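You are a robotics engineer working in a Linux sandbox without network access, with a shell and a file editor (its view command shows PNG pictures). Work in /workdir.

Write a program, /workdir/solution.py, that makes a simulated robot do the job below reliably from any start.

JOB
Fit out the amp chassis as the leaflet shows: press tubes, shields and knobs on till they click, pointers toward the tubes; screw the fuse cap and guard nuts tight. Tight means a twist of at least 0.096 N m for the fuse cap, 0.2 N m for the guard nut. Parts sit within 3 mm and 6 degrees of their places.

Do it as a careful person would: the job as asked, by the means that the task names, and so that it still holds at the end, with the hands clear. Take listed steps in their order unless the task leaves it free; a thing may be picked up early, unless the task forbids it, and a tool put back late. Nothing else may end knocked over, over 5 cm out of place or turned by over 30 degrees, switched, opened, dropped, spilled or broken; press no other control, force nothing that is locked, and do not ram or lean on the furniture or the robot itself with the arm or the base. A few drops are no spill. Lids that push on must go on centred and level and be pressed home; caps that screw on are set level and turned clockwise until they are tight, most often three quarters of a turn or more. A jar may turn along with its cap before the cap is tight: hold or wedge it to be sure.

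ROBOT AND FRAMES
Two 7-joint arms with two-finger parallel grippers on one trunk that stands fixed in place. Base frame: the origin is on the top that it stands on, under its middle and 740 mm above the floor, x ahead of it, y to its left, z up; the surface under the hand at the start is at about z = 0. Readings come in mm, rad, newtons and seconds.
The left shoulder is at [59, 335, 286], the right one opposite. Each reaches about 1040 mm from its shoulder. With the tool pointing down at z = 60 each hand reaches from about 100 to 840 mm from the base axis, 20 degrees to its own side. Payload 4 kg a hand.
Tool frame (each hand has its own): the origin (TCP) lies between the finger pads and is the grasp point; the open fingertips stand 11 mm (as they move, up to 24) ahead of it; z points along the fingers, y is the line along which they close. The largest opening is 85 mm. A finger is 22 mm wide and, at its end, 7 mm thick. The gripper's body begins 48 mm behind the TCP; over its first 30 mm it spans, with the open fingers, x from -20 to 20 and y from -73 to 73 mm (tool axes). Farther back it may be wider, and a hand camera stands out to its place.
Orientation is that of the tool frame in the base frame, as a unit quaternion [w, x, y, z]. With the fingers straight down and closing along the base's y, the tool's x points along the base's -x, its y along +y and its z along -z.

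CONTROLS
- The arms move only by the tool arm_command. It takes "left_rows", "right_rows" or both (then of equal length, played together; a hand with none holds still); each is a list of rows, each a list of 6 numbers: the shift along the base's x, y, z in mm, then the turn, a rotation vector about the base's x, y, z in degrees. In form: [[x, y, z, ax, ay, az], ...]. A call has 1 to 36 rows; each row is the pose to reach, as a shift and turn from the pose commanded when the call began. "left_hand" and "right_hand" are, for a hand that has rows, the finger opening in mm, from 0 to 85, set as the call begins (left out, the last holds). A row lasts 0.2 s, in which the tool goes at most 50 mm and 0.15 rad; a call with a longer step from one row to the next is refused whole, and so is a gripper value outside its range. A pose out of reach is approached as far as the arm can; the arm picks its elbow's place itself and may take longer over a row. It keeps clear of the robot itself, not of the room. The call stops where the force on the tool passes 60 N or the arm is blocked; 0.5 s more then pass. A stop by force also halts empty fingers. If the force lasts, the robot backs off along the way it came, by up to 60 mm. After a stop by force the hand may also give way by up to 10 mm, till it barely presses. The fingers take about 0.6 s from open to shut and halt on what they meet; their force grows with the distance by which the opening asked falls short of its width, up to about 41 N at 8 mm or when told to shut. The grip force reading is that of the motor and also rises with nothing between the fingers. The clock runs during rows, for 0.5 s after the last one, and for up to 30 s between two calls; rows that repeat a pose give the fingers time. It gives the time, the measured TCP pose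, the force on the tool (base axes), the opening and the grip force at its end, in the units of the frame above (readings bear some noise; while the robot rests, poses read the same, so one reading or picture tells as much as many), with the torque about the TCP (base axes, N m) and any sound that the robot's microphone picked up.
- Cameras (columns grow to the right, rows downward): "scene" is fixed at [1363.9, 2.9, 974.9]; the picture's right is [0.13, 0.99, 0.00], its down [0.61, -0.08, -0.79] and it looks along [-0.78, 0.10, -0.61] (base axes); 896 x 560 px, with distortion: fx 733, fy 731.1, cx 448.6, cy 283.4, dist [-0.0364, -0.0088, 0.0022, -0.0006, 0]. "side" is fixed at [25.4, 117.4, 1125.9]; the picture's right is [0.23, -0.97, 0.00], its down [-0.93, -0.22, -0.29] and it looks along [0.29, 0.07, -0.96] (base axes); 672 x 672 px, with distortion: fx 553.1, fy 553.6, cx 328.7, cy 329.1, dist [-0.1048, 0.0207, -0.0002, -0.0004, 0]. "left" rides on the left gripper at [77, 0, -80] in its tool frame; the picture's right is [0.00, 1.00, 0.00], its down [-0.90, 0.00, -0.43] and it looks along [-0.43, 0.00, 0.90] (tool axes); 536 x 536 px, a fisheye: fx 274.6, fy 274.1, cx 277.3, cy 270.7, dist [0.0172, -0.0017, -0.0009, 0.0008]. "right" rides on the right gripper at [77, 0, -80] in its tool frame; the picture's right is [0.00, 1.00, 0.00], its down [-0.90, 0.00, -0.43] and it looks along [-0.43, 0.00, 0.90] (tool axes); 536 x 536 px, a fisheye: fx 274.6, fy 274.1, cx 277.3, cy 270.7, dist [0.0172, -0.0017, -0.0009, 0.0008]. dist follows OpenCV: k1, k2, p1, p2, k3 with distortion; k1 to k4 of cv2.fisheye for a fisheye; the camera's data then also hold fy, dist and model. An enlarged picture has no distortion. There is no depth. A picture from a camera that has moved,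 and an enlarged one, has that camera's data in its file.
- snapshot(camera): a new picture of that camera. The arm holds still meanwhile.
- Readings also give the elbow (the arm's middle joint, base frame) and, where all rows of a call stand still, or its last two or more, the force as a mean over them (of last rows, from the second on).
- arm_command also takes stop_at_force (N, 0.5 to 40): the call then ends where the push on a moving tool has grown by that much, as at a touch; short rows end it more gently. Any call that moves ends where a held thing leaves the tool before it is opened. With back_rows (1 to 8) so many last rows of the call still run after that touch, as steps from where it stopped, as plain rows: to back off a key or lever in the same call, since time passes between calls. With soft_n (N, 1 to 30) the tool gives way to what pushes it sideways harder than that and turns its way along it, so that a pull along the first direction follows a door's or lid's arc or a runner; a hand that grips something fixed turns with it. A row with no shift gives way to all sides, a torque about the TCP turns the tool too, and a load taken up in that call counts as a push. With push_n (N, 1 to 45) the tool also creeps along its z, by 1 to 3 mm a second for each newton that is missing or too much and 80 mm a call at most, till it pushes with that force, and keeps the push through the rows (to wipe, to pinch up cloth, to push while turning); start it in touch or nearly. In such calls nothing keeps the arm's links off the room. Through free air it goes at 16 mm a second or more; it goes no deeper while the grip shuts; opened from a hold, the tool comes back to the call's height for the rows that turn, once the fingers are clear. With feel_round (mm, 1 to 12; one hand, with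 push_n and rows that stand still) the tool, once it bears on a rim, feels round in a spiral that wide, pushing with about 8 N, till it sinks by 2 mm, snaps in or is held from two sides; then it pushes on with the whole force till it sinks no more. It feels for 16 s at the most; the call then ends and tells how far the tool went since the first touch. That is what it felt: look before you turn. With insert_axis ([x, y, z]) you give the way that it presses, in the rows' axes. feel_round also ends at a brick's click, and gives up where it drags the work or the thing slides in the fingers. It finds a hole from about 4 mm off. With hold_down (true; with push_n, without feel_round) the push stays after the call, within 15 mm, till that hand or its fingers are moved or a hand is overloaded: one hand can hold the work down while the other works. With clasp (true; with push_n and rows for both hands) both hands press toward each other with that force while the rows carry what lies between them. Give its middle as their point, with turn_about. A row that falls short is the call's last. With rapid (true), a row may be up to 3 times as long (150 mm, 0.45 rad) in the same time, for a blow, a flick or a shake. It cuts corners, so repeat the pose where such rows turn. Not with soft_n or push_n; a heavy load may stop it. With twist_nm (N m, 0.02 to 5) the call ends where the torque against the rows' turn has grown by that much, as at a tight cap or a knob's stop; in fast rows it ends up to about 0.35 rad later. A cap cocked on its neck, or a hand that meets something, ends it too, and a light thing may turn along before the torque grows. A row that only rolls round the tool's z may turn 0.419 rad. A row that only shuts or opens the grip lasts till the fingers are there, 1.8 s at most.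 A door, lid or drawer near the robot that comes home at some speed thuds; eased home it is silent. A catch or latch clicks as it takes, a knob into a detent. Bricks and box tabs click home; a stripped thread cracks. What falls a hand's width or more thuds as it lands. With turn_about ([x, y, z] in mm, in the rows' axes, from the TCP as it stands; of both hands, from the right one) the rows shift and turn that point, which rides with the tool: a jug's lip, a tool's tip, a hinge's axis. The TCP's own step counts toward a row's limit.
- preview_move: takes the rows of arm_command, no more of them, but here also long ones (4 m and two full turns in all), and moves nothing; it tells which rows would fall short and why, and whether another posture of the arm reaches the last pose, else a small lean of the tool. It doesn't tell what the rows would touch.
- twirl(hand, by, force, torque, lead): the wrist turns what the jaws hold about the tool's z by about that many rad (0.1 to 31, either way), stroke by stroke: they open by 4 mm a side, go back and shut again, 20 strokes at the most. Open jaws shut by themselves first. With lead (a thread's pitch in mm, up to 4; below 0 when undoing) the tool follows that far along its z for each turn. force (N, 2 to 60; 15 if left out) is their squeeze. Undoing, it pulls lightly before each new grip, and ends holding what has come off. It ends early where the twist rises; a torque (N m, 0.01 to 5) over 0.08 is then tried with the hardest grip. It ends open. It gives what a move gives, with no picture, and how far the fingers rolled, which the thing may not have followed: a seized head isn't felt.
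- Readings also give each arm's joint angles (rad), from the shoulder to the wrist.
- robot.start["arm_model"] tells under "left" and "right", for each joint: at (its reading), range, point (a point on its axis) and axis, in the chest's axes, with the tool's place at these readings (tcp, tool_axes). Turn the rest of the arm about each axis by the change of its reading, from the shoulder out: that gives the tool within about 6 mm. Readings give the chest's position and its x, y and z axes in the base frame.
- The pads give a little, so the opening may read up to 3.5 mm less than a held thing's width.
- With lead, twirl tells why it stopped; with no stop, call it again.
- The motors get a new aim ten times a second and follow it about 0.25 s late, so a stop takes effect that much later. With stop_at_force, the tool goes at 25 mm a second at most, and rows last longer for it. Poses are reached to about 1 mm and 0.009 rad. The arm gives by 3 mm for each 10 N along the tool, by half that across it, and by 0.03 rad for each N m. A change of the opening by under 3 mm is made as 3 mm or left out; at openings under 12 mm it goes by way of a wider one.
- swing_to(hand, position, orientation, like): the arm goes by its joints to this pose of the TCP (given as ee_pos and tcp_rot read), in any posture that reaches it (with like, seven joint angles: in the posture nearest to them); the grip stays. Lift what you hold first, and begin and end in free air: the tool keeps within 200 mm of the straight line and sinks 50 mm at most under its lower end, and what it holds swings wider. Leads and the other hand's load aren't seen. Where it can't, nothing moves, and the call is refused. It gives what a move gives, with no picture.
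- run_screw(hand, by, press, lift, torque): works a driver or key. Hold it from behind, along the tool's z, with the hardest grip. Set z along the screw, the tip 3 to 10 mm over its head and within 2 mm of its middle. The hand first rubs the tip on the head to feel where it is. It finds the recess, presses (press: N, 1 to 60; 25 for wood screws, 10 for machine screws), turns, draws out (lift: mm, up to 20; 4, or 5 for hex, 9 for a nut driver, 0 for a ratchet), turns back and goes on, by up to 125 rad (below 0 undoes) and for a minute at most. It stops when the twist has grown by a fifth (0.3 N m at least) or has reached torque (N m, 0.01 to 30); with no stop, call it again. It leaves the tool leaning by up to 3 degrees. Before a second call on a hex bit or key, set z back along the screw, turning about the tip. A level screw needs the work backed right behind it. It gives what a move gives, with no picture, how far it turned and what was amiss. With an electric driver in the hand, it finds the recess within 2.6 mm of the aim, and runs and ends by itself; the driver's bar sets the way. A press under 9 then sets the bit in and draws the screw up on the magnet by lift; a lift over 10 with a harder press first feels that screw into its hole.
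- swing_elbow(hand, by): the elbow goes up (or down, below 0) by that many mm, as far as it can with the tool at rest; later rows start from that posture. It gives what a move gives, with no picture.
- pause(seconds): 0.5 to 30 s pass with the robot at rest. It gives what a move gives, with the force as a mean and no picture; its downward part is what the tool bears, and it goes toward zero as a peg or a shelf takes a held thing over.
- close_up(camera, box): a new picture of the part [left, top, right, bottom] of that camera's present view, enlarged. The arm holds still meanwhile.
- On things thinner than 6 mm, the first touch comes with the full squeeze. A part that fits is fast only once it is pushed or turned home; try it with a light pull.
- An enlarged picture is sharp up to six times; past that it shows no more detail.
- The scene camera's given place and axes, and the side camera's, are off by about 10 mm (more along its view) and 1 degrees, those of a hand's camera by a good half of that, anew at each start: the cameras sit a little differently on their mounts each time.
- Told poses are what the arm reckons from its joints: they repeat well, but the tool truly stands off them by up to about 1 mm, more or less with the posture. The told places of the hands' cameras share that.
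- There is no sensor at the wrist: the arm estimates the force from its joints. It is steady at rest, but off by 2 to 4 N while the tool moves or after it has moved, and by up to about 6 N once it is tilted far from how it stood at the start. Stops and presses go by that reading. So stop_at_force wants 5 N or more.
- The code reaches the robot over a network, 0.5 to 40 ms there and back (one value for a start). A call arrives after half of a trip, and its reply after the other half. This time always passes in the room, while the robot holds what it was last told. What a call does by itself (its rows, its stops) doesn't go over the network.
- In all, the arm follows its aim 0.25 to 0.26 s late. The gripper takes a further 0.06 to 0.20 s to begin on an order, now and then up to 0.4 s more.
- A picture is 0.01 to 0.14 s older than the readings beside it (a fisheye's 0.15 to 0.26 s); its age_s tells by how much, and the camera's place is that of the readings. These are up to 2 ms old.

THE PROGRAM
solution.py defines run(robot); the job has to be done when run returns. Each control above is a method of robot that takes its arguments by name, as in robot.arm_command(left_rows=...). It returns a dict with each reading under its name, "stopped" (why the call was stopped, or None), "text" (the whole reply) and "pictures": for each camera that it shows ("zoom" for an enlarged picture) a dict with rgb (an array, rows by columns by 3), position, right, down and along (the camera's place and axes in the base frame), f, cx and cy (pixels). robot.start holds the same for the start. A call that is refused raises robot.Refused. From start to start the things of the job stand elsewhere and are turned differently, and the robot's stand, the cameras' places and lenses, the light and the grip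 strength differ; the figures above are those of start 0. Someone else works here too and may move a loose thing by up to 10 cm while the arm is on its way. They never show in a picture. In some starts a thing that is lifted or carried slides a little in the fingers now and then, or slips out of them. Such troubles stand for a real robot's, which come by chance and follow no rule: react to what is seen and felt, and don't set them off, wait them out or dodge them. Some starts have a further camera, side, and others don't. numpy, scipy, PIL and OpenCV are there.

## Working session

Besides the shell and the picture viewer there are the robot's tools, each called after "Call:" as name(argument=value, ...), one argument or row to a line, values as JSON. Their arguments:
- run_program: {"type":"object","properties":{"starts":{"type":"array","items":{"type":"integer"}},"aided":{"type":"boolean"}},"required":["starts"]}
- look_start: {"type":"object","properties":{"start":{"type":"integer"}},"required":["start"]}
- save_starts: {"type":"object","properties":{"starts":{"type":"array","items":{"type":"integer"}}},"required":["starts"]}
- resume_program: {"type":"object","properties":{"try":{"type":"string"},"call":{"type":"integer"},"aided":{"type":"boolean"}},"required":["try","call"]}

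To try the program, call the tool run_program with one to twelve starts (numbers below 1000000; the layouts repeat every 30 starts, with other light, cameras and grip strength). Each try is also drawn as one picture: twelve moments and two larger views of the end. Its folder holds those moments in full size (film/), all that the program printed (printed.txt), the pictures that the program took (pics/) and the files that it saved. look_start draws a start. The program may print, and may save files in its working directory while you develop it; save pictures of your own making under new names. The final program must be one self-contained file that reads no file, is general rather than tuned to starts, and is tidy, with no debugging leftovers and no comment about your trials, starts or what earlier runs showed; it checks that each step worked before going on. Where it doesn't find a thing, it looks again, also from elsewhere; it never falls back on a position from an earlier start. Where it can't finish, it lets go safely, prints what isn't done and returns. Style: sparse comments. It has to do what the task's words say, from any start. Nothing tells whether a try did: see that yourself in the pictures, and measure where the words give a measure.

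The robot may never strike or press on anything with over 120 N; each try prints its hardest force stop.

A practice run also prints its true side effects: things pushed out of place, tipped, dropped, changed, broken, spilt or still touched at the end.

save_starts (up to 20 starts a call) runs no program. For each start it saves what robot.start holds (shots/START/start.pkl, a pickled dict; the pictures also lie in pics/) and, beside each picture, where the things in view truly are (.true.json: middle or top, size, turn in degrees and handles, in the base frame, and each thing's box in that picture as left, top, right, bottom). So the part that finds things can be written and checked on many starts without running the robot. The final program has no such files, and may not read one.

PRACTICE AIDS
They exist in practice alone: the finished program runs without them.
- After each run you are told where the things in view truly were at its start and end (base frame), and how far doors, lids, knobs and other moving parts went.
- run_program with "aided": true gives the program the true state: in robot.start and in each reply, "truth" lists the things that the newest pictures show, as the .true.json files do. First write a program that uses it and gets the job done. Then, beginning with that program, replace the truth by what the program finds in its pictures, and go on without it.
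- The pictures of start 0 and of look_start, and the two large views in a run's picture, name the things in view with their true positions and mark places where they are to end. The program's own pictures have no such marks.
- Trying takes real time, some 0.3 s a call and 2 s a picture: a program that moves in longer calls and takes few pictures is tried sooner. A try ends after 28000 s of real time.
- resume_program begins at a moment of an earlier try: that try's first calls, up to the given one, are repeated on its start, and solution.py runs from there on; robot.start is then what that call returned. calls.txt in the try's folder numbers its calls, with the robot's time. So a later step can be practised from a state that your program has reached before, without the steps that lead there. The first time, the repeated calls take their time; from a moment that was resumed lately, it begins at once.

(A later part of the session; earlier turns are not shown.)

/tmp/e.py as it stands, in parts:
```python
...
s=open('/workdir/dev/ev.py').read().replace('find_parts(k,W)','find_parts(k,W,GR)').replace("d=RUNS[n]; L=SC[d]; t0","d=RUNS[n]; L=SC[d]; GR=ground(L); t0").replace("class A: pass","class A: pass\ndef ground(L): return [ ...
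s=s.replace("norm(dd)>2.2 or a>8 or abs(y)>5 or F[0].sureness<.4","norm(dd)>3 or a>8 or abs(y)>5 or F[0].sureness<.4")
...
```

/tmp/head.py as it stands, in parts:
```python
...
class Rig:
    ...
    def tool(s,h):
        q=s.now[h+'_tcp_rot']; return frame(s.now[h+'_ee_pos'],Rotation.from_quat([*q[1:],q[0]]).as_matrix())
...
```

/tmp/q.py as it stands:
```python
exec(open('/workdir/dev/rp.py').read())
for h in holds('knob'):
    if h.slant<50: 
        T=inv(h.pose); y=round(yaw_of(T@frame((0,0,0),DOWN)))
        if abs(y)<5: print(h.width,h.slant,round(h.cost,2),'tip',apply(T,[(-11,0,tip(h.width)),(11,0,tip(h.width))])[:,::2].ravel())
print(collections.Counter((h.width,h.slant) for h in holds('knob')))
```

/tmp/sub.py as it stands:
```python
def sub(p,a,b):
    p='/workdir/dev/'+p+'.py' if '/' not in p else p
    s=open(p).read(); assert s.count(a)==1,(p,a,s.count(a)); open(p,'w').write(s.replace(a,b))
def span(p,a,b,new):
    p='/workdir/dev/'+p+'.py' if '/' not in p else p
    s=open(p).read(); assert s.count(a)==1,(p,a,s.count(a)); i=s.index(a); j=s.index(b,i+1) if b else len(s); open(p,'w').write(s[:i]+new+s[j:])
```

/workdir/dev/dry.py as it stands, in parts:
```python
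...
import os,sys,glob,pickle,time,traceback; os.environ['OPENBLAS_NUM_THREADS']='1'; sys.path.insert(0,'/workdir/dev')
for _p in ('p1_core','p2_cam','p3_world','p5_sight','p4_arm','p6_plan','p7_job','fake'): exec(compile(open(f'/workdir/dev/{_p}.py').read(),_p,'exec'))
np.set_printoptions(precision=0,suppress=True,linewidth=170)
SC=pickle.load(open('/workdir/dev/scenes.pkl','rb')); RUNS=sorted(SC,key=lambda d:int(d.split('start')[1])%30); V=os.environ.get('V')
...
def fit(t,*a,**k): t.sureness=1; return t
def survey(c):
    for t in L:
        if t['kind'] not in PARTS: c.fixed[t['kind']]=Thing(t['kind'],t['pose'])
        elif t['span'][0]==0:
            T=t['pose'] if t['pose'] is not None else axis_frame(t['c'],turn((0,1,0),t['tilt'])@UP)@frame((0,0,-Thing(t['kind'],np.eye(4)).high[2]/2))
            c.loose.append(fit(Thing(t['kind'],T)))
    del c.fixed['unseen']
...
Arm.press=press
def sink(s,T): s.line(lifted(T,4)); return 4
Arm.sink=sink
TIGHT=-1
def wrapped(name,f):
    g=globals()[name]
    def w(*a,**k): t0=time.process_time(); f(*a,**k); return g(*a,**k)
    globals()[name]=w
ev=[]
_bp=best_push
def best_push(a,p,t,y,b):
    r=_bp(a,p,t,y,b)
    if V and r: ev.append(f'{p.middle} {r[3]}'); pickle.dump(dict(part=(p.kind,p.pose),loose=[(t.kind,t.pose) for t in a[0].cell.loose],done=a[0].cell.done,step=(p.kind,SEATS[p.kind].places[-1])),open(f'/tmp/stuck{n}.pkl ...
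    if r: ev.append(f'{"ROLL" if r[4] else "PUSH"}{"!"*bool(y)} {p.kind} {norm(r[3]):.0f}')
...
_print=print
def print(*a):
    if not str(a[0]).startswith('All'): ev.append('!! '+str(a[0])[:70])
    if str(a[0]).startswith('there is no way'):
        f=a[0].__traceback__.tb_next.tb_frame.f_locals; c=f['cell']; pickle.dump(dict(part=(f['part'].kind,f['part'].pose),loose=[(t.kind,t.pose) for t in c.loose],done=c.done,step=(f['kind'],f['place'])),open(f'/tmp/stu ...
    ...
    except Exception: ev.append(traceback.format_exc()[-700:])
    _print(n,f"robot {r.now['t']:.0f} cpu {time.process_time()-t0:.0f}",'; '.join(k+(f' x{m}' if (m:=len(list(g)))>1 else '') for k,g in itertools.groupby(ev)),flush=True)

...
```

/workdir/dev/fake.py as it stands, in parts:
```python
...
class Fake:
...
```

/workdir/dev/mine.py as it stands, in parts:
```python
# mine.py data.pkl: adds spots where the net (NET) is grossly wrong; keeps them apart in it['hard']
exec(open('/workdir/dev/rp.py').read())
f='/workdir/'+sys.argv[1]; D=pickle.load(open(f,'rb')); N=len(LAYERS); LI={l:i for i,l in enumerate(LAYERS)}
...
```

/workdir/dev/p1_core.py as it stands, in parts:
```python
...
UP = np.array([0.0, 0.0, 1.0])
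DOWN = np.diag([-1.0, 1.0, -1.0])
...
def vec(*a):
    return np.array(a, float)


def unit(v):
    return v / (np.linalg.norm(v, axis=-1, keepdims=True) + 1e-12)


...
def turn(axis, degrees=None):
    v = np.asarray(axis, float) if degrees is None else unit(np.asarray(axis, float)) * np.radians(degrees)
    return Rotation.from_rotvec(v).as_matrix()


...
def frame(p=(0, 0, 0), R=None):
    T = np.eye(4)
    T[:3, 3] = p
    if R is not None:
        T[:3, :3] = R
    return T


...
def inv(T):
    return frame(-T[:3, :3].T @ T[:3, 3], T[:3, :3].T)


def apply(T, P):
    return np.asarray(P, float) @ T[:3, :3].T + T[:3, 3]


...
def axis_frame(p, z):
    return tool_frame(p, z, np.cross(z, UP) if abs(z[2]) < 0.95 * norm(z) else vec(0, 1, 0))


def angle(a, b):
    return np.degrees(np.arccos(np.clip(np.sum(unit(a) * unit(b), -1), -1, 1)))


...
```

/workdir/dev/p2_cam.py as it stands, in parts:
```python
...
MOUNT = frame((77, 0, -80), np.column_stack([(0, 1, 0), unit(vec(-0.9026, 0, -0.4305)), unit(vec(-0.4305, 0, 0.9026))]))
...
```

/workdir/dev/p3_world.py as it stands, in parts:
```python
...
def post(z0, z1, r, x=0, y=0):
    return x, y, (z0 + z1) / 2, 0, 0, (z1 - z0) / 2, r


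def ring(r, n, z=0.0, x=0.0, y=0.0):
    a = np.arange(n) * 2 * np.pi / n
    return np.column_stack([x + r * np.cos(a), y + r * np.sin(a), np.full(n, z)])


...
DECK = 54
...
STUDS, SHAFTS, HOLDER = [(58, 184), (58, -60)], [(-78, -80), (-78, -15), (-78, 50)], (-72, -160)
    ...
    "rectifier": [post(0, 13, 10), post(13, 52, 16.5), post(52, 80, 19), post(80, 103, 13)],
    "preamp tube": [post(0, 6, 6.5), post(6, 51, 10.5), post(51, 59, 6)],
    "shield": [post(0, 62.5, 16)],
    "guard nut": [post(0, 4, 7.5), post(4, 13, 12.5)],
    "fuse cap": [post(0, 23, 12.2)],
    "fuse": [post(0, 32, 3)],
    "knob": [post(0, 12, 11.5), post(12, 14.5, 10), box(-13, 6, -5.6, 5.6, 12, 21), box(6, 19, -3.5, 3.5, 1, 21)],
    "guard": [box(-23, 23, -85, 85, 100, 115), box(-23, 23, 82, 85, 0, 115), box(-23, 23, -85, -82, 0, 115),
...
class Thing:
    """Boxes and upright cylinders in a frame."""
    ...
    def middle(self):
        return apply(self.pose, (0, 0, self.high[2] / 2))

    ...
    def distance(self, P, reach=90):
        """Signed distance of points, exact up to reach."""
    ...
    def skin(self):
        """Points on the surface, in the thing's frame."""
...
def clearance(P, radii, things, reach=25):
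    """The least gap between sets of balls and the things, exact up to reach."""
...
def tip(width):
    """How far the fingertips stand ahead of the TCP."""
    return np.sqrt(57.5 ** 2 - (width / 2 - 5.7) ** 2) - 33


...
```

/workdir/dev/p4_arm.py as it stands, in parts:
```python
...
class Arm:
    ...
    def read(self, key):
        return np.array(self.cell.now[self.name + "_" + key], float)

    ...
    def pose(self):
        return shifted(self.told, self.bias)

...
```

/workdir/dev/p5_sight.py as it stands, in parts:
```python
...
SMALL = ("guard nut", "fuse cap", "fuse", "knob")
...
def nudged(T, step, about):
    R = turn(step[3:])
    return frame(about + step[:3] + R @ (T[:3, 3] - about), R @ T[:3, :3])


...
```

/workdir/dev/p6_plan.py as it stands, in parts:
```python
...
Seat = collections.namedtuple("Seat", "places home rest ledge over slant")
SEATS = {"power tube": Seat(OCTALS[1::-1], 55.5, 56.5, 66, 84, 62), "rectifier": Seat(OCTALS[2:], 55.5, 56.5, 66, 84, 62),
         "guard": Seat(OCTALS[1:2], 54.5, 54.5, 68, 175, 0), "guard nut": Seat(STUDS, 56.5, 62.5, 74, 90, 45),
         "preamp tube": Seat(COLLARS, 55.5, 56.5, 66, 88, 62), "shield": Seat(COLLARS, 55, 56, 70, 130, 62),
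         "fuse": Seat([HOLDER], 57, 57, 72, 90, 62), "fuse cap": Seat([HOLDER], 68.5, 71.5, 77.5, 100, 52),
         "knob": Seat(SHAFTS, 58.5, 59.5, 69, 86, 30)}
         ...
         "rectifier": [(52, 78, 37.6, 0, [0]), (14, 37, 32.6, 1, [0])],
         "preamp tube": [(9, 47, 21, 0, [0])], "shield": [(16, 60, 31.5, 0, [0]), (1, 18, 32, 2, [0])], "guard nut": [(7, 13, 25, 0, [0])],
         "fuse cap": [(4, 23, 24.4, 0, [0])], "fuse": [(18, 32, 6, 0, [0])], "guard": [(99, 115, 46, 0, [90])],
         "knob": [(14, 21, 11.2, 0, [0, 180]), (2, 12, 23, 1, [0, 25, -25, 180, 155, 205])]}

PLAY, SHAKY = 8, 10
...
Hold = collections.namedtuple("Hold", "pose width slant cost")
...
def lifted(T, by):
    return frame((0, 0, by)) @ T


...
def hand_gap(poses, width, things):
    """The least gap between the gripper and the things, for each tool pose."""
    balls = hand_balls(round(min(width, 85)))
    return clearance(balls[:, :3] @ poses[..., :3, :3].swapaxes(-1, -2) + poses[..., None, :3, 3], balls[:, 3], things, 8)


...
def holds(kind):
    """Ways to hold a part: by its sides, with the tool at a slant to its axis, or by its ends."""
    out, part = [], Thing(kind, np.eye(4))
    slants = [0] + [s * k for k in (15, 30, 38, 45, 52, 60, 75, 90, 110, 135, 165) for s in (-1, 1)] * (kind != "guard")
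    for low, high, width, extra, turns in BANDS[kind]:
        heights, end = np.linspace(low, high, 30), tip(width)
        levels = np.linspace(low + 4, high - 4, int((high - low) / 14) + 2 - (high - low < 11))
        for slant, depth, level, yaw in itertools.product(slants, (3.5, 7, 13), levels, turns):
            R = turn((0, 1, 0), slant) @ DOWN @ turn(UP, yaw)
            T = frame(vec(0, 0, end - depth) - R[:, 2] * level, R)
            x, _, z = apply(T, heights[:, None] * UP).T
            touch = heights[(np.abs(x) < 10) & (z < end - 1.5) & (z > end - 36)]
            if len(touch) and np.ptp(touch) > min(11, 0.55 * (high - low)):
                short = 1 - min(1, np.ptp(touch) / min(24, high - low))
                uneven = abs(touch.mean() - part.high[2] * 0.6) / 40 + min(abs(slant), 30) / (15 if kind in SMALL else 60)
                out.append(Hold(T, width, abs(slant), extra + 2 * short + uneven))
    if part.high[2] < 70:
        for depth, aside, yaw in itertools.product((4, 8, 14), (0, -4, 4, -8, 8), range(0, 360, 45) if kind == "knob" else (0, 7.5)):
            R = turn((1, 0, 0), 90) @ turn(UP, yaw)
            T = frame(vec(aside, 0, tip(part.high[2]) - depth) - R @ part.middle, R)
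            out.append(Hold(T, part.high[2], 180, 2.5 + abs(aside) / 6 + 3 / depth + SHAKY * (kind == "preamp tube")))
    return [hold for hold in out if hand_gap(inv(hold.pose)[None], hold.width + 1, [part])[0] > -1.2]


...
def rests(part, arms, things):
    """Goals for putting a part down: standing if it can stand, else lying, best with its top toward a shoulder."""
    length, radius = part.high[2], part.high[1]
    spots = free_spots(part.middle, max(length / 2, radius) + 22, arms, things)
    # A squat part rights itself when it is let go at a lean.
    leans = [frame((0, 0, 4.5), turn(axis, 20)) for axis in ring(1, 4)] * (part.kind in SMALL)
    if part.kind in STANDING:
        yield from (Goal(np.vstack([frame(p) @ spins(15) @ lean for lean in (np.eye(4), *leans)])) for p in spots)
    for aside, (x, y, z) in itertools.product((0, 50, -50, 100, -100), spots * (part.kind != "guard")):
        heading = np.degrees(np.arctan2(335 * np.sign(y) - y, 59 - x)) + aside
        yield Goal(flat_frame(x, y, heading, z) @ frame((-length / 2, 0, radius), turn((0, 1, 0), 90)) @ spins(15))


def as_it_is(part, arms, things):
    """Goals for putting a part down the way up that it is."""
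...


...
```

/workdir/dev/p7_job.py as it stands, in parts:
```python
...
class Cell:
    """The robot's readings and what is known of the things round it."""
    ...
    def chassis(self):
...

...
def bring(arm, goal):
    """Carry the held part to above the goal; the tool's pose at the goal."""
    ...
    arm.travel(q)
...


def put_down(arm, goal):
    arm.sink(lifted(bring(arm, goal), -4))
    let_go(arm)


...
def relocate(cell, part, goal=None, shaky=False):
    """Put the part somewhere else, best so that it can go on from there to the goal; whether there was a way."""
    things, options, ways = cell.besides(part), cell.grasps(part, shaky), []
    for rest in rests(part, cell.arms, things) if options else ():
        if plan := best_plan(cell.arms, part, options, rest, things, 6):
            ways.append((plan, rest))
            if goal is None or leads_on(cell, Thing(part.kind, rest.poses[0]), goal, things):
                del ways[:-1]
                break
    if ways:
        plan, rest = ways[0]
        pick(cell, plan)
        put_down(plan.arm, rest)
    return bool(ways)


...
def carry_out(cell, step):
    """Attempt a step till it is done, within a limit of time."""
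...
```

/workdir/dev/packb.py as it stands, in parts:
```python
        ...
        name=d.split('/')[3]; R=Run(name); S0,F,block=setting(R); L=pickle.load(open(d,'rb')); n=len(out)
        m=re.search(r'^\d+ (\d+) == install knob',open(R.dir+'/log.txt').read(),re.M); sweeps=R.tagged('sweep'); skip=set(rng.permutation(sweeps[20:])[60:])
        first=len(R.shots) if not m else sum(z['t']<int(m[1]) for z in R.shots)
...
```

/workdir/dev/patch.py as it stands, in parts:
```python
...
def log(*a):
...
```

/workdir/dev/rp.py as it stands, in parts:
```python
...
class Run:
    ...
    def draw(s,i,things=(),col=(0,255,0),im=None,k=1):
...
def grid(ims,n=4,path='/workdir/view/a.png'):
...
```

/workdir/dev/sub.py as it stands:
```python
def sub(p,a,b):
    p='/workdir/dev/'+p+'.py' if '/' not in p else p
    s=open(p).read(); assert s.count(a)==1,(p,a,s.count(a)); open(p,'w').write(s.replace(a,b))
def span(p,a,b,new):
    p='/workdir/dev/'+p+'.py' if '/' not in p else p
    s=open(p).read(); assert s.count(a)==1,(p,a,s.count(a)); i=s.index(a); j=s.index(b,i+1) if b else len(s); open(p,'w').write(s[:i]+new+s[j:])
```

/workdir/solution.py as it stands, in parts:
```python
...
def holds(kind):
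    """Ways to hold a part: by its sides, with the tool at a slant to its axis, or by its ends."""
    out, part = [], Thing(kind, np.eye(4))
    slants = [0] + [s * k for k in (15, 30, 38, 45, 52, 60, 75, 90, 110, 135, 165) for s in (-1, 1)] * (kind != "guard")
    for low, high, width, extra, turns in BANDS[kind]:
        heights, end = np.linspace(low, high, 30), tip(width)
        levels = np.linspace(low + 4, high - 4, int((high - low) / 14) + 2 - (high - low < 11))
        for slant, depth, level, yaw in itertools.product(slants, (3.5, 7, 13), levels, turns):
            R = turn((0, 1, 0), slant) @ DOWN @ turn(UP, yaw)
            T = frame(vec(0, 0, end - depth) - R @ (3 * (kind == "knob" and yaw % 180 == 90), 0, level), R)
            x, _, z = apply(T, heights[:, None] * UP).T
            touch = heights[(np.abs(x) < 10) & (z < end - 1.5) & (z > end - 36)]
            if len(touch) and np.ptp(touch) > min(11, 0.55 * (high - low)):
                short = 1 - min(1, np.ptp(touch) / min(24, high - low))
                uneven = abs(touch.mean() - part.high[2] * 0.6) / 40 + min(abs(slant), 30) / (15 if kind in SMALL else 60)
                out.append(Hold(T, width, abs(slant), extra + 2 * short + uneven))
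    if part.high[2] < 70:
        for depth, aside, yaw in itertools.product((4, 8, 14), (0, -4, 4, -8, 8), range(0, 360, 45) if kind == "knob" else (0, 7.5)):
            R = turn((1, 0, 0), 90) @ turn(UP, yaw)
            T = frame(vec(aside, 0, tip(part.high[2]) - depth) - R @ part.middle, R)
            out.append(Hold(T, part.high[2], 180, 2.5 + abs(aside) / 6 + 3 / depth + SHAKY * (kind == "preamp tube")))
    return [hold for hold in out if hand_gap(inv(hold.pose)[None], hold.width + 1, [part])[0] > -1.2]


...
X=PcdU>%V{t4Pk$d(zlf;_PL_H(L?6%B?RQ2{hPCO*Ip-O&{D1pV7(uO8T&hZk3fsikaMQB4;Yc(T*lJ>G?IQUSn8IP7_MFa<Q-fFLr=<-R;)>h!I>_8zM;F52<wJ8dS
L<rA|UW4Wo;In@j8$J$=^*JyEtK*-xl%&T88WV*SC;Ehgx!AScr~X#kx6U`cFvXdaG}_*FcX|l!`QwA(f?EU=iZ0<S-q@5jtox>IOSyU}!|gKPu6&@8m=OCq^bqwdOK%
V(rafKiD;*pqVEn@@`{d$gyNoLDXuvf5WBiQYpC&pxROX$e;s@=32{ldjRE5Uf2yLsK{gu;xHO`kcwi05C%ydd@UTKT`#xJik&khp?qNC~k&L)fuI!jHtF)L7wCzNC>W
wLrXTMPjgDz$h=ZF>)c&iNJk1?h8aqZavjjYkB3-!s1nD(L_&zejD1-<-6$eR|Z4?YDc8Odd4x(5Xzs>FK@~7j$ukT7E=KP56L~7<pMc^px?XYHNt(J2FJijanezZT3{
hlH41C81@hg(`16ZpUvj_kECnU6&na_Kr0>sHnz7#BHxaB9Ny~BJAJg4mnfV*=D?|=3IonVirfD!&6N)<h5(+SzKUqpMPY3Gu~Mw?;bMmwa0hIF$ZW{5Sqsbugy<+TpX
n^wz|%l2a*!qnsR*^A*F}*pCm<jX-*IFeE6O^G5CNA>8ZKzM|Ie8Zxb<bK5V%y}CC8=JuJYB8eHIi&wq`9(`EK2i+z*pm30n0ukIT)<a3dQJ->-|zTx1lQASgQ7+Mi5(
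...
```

```bash
cd /workdir/dev; python3 - <<'E'
exec(open('/workdir/dev/sub.py').read())
sub('p3_world','''[post(0, 12, 11.5), post(12, 14.5, 10), box''','''[post(0, 12, 11.5), post(0, 15, 10), box''')
E
python3 /tmp/q.py | grep -v '^23'; cat > tumble.py <<'E'
# dry run of tumbled small parts: tumble.py kind layouts...
import sys; kind=sys.argv[1]; lay=list(map(int,sys.argv[2:])); sys.argv=sys.argv[:1]
exec(open('/workdir/dev/dry.py').read())
UPS={'knob':[(-.553,.833,0),(.54,.84,0),(-.2,.795,-.574),(.988,0,.156),(0,0,-1)],'guard nut':[(1,0,0),(0,0,-1)],'fuse cap':[(1,0,0),(0,0,-1)],'fuse':[(1,0,0)],'shield':[(0,0,-1)],'preamp tube':[(1,0,0)]}[kind]
steps=[(k,p) for k,s in SEATS.items() for p in s.places]; step=[s for s in steps if s[0]==kind][-1]
for n in lay:
  for up in UPS:
    L=SC[RUNS[n]]; r=Fake(n); c=Cell(r); c.survey(); rng=np.random.default_rng(n+int(up[0]*100)+1000); c.done=steps[:steps.index(step)]; c.loose=[p for p in c.loose if list(SEATS).index(p.kind)>list(SEATS).index(kind)]; ev.clear(); t0=time.process_time()
    for _ in range(200):
        deck=rng.random()<.4; p=apply(c.chassis.pose,np.r_[rng.uniform(-100,100),rng.uniform(-200,200),DECK] if deck else np.r_[rng.uniform(-200,200),rng.uniform(-450,250),8*rng.integers(2)])
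        t=fit(Thing(kind,frame(p,turn(UP,rng.uniform(0,360))@axis_frame(UP,unit(vec(*up)))[:3,:3].T))); t.pose=lifted(t.pose,p[2]-apply(t.pose,t.skin())[:,2].min()); P=apply(t.pose,t.skin())
        if clearance(P[None],0,c.things)[0]>-.5 and clearance(P[None]-UP,0,c.things)[0]<0 and t.middle[0]>130: break
    c.loose.append(t); where=apply(inv(c.chassis.pose),t.middle)
    try: carry_out(c,step)
    except KeyError: pass
    except Exception: ev.append(traceback.format_exc()[-700:])
    _print(n,up,where,step in c.done,f"robot {r.now['t']:.0f} cpu {time.process_time()-t0:.0f}",'; '.join(k+(f' x{m}' if (m:=len(list(g)))>1 else '') for k,g in itertools.groupby(ev))[:330],flush=True)
E
timeout 550 python3 tumble.py knob 0 1 2 3; cat ../train3.log
```

```text
11.2 0 0.77 tip [ 11.   14.5 -11.   14.5]
Counter({(np.float64(21.0), 180): 120, (23, 15): 36, (23, 30): 36, (23, 38): 36, (23, 45): 36, (23, 52): 36, (23, 60): 36, (23, 75): 36, (23, 90): 36, (23, 110): 36, (23, 135): 36, (23, 165): 36, (23, 0): 18, (11.2, 0): 2})
0 (-0.553, 0.833, 0) [  48. -365.   21.] False robot 494 cpu 17 PUT knob t90>90 x14
0 (0.54, 0.84, 0) [-58. 136.  66.] False robot 995 cpu 71 PUSH knob 18; PUT knob t90>90 x13
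0 (-0.2, 0.795, -0.574) [-82. 169.  67.] False robot 34 cpu 43 !! there is no way to take the next part
0 (0.988, 0, 0.156) [ 127. -373.   21.] True robot 186 cpu 5 PUT knob t81>90; PUT knob t90>0
0 (0, 0, -1) [160. 232.  10.] False robot 458 cpu 44 PUSH knob 18; PUSH knob 33; PUSH knob 56; PUSH knob 78; PUSH knob 108; PUSH knob 146; PUSH knob 21; PUSH knob 33; PUSH knob 53; PUSH knob 81; PUSH knob 108; PUSH knob 146; PUSH knob 21; PUSH knob 33
1 (-0.553, 0.833, 0) [ 122. -378.   21.] False robot 497 cpu 54 PUT knob t90>90 x14
1 (0.54, 0.84, 0) [ 11. 118.  66.] False robot 35 cpu 3 !! there is no way to take the next part
1 (-0.2, 0.795, -0.574) [ 82. -74.  67.] False robot 45 cpu 10 !! there is no way to take the next part
1 (0.988, 0, 0.156) [ 4. 18. 67.] False robot 49 cpu 5 !! there is no way to take the next part
1 (0, 0, -1) [-74. 194.  64.] False robot 647 cpu 54 PUSH knob 21; PUSH knob 33; PUSH knob 53; PUSH knob 81; PUSH knob 108; PUSH knob 146; PUSH knob 18; PUSH knob 33; PUSH knob 53; PUSH knob 81; PUSH knob 108; PUSH knob 146; PUSH knob 18; PUSH knob 33
2 (-0.553, 0.833, 0) [ 124. -250.   21.] False robot 467 cpu 14 PUT knob t90>90 x14
2 (0.54, 0.84, 0) [ -65. -123.   66.] False robot 478 cpu 15 PUT knob t90>90 x14
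2 (-0.2, 0.795, -0.574) [ 75. -94.  67.] False robot 33 cpu 7 !! there is no way to take the next part
2 (0.988, 0, 0.156) [-45.  92.  67.] True robot 307 cpu 12 PUT knob t81>90; PUT knob t90>0
499 105 391.6 19.8 57.1 14.7 23.3 24.7 36.5 11.6 10.0 12.4 22.4 9.8 17.4 14.6 20.8 30.4 16.0 21.4 5.9 22.8
999 290 477.6 29.4 70.8 26.4 31.4 24.1 43.9 19.4 14.5 10.4 27.7 13.5 20.9 18.4 21.6 34.6 20.7 13.1 9.7 27.0
1499 466 413.3 22.3 58.5 18.4 29.1 16.7 36.0 15.0 10.7 11.9 20.3 23.4 20.3 16.1 14.5 36.1 14.9 15.7 7.2 26.3
1999 622 428.0 19.0 66.0 16.7 21.3 19.3 41.6 20.1 16.2 14.3 29.4 15.9 22.2 16.1 17.7 30.9 13.6 14.0 6.6 27.1
```

```bash
cd /workdir/dev; cat > /tmp/q.py <<'E'
exec(open('/workdir/dev/rp.py').read())
T=[]
for n in (213,218):
    R=Run(f'020_start{n}'); log=open(R.dir+'/log.txt').read(); k=log.index('missed the knob'); i=int(re.findall(r'pic (\d+) pick',log[:k])[-1])
    P=[Thing(k,p) for k,p,s in R.shots[i]['loose'] if k=='knob']; c=R.shots[i]['target']; J=[]
    for j in range(i+1,len(R.shots)):
        z=R.shots[j]; X=apply(inv(z['tool']@MOUNT),c); uv=X[:2]/X[2]*z['f']+z['c']
        if X[2]>50 and (uv>40).all() and uv[0]<496 and uv[1]<380: J.append(j)
    print(J); T+=[R.draw(j,P,k=.6) for j in (J*3)[:3]]
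grid(T,3)
E
python3 /tmp/q.py
```

```text
[68]
[43, 44, 45, 46, 47, 48]
```

View /workdir/view/a.png

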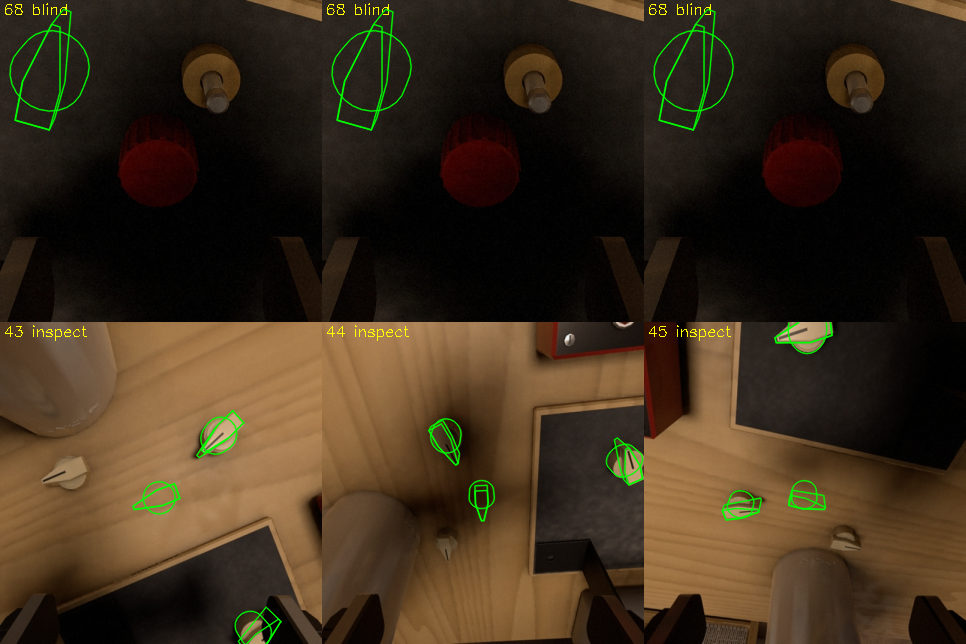

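```bash
cd /workdir/dev; python3 - <<'E'
exec(open('/workdir/dev/sub.py').read())
sub('p6_plan','''(2, 12, 23, 1, [0, 25, -25, 180, 155, 205])]''','''(2, 12, 23, 1, [0, 25, -25, 180, 155, 205]), (6, 21, 32, 3, [90, 270])]''')
sub('p6_plan','''R[:, 2] * level, R)''','''R @ (3 * (kind == "knob" and yaw % 180 == 90), 0, level), R)''')
sub('p6_plan','''[frame((0, 0, 4.5), turn(axis, 20)) for axis in ring(1, 4)] * (part.kind in SMALL)''','''[frame((0, 0, up), turn(axis, lean)) for lean, up in ((20, 4.5), (35, 14)) for axis in ring(1, 8)] * (part.kind in SMALL)''')
sub('p7_job','''    arm.sink(lifted(bring(arm, goal), -4))
''','''    tool = bring(arm, goal)
    arm.sink(lifted(tool, -min(4, hand_gap(tool[None], arm.width + PLAY, arm.cell.things)[0])))
''')
E
sed -i 's/def sink(s,T): s.line(lifted(T,4)); return 4/def sink(s,T):\n    s.line(lifted(T,4*(sys._getframe(1).f_code.co_name!="put_down"))); return 4/' dry.py; python3 - <<'E'
s=open('/workdir/dev/dry.py').read()
s=s.replace("TIGHT=-1\n","""TIGHT=-1
_put=put_down
def put_down(arm,g):
    p=arm.held; _put(arm,g); lean=angle(p.axis,UP)
    if lean<40: p.pose=nudged(p.pose,np.r_[0,0,0,-unit(np.cross(UP,p.axis))*np.radians(lean)],p.middle)
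    elif p.kind=='knob':
        up=max((unit(vec(*u)*(1,s,1)) for u in [(-.553,.833,0),(.54,.84,0),(-.2,.795,-.574),(.988,0,.156),(0,0,-1)] for s in(1,-1)),key=lambda u:u@p.pose[2,:3]); a=p.pose[:3,:3]@up
        p.pose=nudged(p.pose,np.r_[0,0,0,unit(np.cross(a,UP))*np.radians(angle(a,UP))],p.middle)
    floor=8*any(t.distance(p.middle[None]*(1,1,0)+4*UP)[0]<0 for t in arm.cell.fixed.values()); p.pose=lifted(p.pose,floor-apply(p.pose,p.skin())[:,2].min())
""")
open('/workdir/dev/dry.py','w').write(s)
E
timeout 550 python3 tumble.py knob 0 1 2 3
```

```text
0 (-0.553, 0.833, 0) [  48. -365.   21.] True robot 119 cpu 3 PUT knob t90>0
0 (0.54, 0.84, 0) [-58. 136.  66.] True robot 234 cpu 7 PUSH knob 18; PUT knob t90>0
0 (-0.2, 0.795, -0.574) [-82. 169.  67.] True robot 295 cpu 7 PUT knob t125>90; PUT knob t90>0
0 (0.988, 0, 0.156) [ 127. -373.   21.] True robot 125 cpu 3 PUT knob t81>0
0 (0, 0, -1) [160. 232.  10.] False robot 453 cpu 44 PUSH knob 18; PUSH knob 33; PUSH knob 56; PUSH knob 78; PUSH knob 108; PUSH knob 146; PUSH knob 21; PUSH knob 33; PUSH knob 53; PUSH knob 81; PUSH knob 108; PUSH knob 146; PUSH knob 21; PUSH knob 33
1 (-0.553, 0.833, 0) [ 122. -378.   21.] True robot 103 cpu 2 PUT knob t90>0
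1 (0.54, 0.84, 0) [ 11. 118.  66.] False robot 35 cpu 4 !! there is no way to take the next part
1 (-0.2, 0.795, -0.574) [ 82. -74.  67.] True robot 214 cpu 6 PUSH knob 18; PUT knob t125>90; PUT knob t90>0
1 (0.988, 0, 0.156) [ 4. 18. 67.] False robot 49 cpu 7 !! there is no way to take the next part
1 (0, 0, -1) [-74. 194.  64.] False robot 656 cpu 85 PUSH knob 21; PUSH knob 33; PUSH knob 53; PUSH knob 81; PUSH knob 108; PUSH knob 146; PUSH knob 18; PUSH knob 33; PUSH knob 53; PUSH knob 81; PUSH knob 108; PUSH knob 146; PUSH knob 18; PUSH knob 33
2 (-0.553, 0.833, 0) [ 124. -250.   21.] True robot 126 cpu 3 PUT knob t90>0
2 (0.54, 0.84, 0) [ -65. -123.   66.] True robot 134 cpu 3 PUT knob t90>0
2 (-0.2, 0.795, -0.574) [ 75. -94.  67.] False robot 33 cpu 8 !! there is no way to take the next part
2 (0.988, 0, 0.156) [-45.  92.  67.] True robot 159 cpu 2 PUT knob t81>0
2 (0, 0, -1) [-142. -342.   10.] False robot 933 cpu 74 PUSH knob 21; PUSH knob 33; PUSH knob 56; PUSH knob 81; PUSH knob 111; PUSH knob 143; PUSH knob 18; PUSH knob 36; PUSH knob 56; PUSH knob 81; PUSH knob 111; PUSH knob 143; PUSH knob 21; PUSH knob 36
3 (-0.553, 0.833, 0) [  23. -350.   21.] True robot 171 cpu 3 PUT knob t90>0
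3 (0.54, 0.84, 0) [-66. 153.  66.] True robot 165 cpu 4 PUT knob t90>0
3 (-0.2, 0.795, -0.574) [ -45. -115.   67.] True robot 236 cpu 7 PUSH knob 53; PUT knob t125>0
3 (0.988, 0, 0.156) [ -31. -378.   21.] True robot 131 cpu 2 PUT knob t81>0
```

```bash
cd /workdir/dev; python3 - <<'E'
exec(open('/workdir/dev/sub.py').read())
sub('p6_plan','''frame((-length / 2, 0, radius), turn''','''frame((-length / 2, 0, radius + 3), turn''')
sub('p7_job','''-min(4, hand_gap(tool[None], arm.width + PLAY, arm.cell.things)[0])''','''-hand_gap(tool[None], arm.width + PLAY, arm.cell.things)[0]''')
E
timeout 560 sh -c 'python3 tumble.py knob 0 2 | grep "0, 0, -1"; python3 tumble.py "guard nut" 4 5 6 7; python3 tumble.py "fuse cap" 8 9 10 11; python3 tumble.py fuse 12 13 14 15 16 17'; cat ../train3.log | cut -c1-120 | tail -5
```

```text
0 (0, 0, -1) [160. 232.  10.] True robot 137 cpu 3 PUT knob t180>90; PUT knob t90>0
2 (0, 0, -1) [-142. -342.   10.] True robot 167 cpu 5 PUT knob t180>90; PUT knob t81>0
4 (1, 0, 0) [-98.  56.  66.] True robot 326 cpu 4 PUT guard nut t90>0
4 (0, 0, -1) [ 135. -362.   14.] False robot 476 cpu 30 PUSH guard nut 78; PUSH guard nut 36; PUSH guard nut 56; PUSH guard nut 81; PUSH guard nut 111; PUSH guard nut 146; PUSH guard nut 21; PUSH guard nut 36; PUSH guard nut 53; PUSH guard nut 81; PUSH guard nut 108; PUSH guard nut 146; PUSH guard nut 21; PUSH guard nut 36
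5 (1, 0, 0) [-93. 118.  66.] True robot 333 cpu 6 PUT guard nut t90>0
5 (0, 0, -1) [ 86. -85.  60.] False robot 49 cpu 16 !! there is no way to take the next part
6 (1, 0, 0) [117. 202.  12.] True robot 342 cpu 7 PUSH guard nut 21; PUT guard nut t90>0
6 (0, 0, -1) [ 20. -81.  60.] False robot 44 cpu 13 !! there is no way to take the next part
7 (1, 0, 0) [ 139. -142.   12.] True robot 311 cpu 3 PUT guard nut t90>0
7 (0, 0, -1) [ 67. -66.  60.] False robot 55 cpu 10 !! there is no way to take the next part
8 (1, 0, 0) [  37. -324.   20.] True robot 237 cpu 5 PUT fuse cap t90>0
8 (0, 0, -1) [ -62. -120.   65.] True robot 341 cpu 16 PUSH fuse cap 21; PUSH fuse cap 36; PUT fuse cap t180>90
9 (1, 0, 0) [-102. -423.   20.] True robot 169 cpu 2 
9 (0, 0, -1) [ -35. -180.   65.] True robot 212 cpu 6 PUT fuse cap t180>90
10 (1, 0, 0) [-143.   27.   12.] True robot 196 cpu 5 PUT fuse cap t90>0
10 (0, 0, -1) [-66. 189.  65.] True robot 190 cpu 6 PUT fuse cap t180>90
11 (1, 0, 0) [  13. -405.   20.] True robot 176 cpu 5 PUT fuse cap t90>0
11 (0, 0, -1) [   7. -428.   19.] True robot 219 cpu 9 PUT fuse cap t180>90; PUT fuse cap t90>0
12 (1, 0, 0) [-1. 77. 57.] False robot 51 cpu 7 !! there is no way to take the next part
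13 (1, 0, 0) [  99. -313.   11.] False robot 545 cpu 78 PUT fuse cap t0>0 x14
14 (1, 0, 0) [  74. -299.   11.] False robot 574 cpu 73 PUT fuse cap t0>0 x14
15 (1, 0, 0) [ 43. -31.  57.] False robot 50 cpu 11 !! there is no way to take the next part
3499 1088 441.7 20.2 67.7 22.2 24.2 18.2 44.2 17.3 11.6 13.3 25.6 14.4 24.5 17.9 19.0 35.2 16.0 13.0 11.0 26.2
3999 1264 408.1 24.4 61.2 19.3 33.4 18.4 36.8 14.6 9.7 14.4 20.9 6.8 16.0 13.6 21.9 30.5 16.5 16.9 7.3 25.3
4499 1444 434.0 24.8 65.7 24.1 25.1 27.2 37.8 14.5 11.8 11.5 23.3 15.5 16.2 16.0 16.7 34.4 17.6 17.5 9.4 24.8
4999 1621 389.4 21.2 62.6 19.3 24.9 20.0 38.1 17.1 10.8 11.8 21.7 9.5 15.5 12.6 17.6 30.8 13.7 11.8 5.4 25.1
5499 1799 430.5 21.6 65.0 16.5 29.6 16.7 43.0 17.5 10.7 14.1 24.5 13.7 22.0 14.2 23.3 31.8 19.0 9.8 9.3 28.2
```

```bash
cd /workdir/dev; python3 - <<'E'
exec(open('/workdir/dev/sub.py').read())
sub('p6_plan','''"fuse": Seat([HOLDER], 57, 57, 72, 90, 62)''','''"fuse": Seat([HOLDER], 63, 63, 72, 90, 62)''')
sub('p6_plan','''"guard nut": [(7, 13, 25, 0, [0])],''','''
         "guard nut": [(7, 13, 25, 0, [0]), (2, 9, 25, 2, [0])],''')
sub('p6_plan','''75, 90, 110, 135, 165)''','''75, 90, 110, 135, 150, 165)''')
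sub('p6_plan','''        for slant, depth, level, yaw in itertools.product(slants, (3.5, 7, 13), levels, turns):
            R = turn((0, 1, 0), slant) @ DOWN @ turn(UP, yaw)
            T = frame(vec(0, 0, end - depth)''','''        for slant, depth, level, yaw in itertools.product(slants, (3.5, 7, 13), levels, turns):
            R = turn((0, 1, 0), slant) @ DOWN @ turn(UP, yaw)
            # A squat part that is upside down is taken with the low corner of the pads.
            aside = 6 * np.sign(slant) * (kind in SMALL and abs(slant) > 140)
            T = frame(vec(aside, 0, end - depth)''')
sub('p6_plan','''    if part.high[2] < 70:
''','''    for side, level in itertools.product((-1, 1), (29, 26, 22)) if kind == "fuse" else ():
        R = turn((0, 1, 0), 60 * side) @ DOWN
        out.append(Hold(frame(vec(-11 * side, 0, tip(6)) - R @ (1.9 * side, 0, level), R), 6, 60, 9 - level / 8))
    if part.high[2] < 70:
''')
sub('p7_job','''    for rest in rests(part, cell.arms, things) if options else ():''','''    for rest in itertools.chain(rests(part, cell.arms, things), as_it_is(part, cell.arms, things)) if options else ():''')
E
cat > /tmp/q.py <<'E'
exec(open('/workdir/dev/rp.py').read())
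for k in ('guard nut','fuse'):
  for h in holds(k):
    if h.slant in (150,) and k!='fuse' or k=='fuse' and h.cost>5 and h.slant==60: 
        T=inv(h.pose); print(k,h.width,h.slant,round(h.cost,2),'tip',apply(T,[(-11,0,tip(h.width)),(11,0,tip(h.width))])[:,::2].ravel(),'z',T[:3,2])
E
python3 /tmp/q.py
```

```text
guard nut 25 150 2.06 tip [-6.1 11.5 13.  22.5] z [-0.5  0.   0.9]
guard nut 25 150 2.06 tip [-7.8 14.6 11.2 25.6] z [-0.5  0.   0.9]
guard nut 25 150 2.06 tip [-10.8  19.8   8.2  30.8] z [-0.5  0.   0.9]
guard nut 25 150 2.06 tip [-13.   22.5   6.1  11.5] z [0.5 0.  0.9]
guard nut 25 150 2.06 tip [-11.2  25.6   7.8  14.6] z [0.5 0.  0.9]
guard nut 25 150 2.06 tip [-8.2 30.8 10.8 19.8] z [0.5 0.  0.9]
guard nut 25 150 4.27 tip [-6.1  6.5 13.  17.5] z [-0.5  0.   0.9]
guard nut 25 150 4.06 tip [-7.8  9.6 11.2 20.6] z [-0.5  0.   0.9]
guard nut 25 150 4.06 tip [-10.8  14.8   8.2  25.8] z [-0.5  0.   0.9]
guard nut 25 150 4.27 tip [-13.   17.5   6.1   6.5] z [0.5 0.  0.9]
guard nut 25 150 4.06 tip [-11.2  20.6   7.8   9.6] z [0.5 0.  0.9]
guard nut 25 150 4.06 tip [-8.2 25.8 10.8 14.8] z [0.5 0.  0.9]
fuse 6 60 5.38 tip [ 9.1  9.9 -1.9 29. ] z [-0.9  0.  -0.5]
fuse 6 60 5.75 tip [ 9.1  6.9 -1.9 26. ] z [-0.9  0.  -0.5]
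fuse 6 60 6.25 tip [ 9.1  2.9 -1.9 22. ] z [-0.9  0.  -0.5]
fuse 6 60 5.38 tip [ 1.9 29.  -9.1  9.9] z [ 0.9  0.  -0.5]
fuse 6 60 5.75 tip [ 1.9 26.  -9.1  6.9] z [ 0.9  0.  -0.5]
fuse 6 60 6.25 tip [ 1.9 22.  -9.1  2.9] z [ 0.9  0.  -0.5]
```

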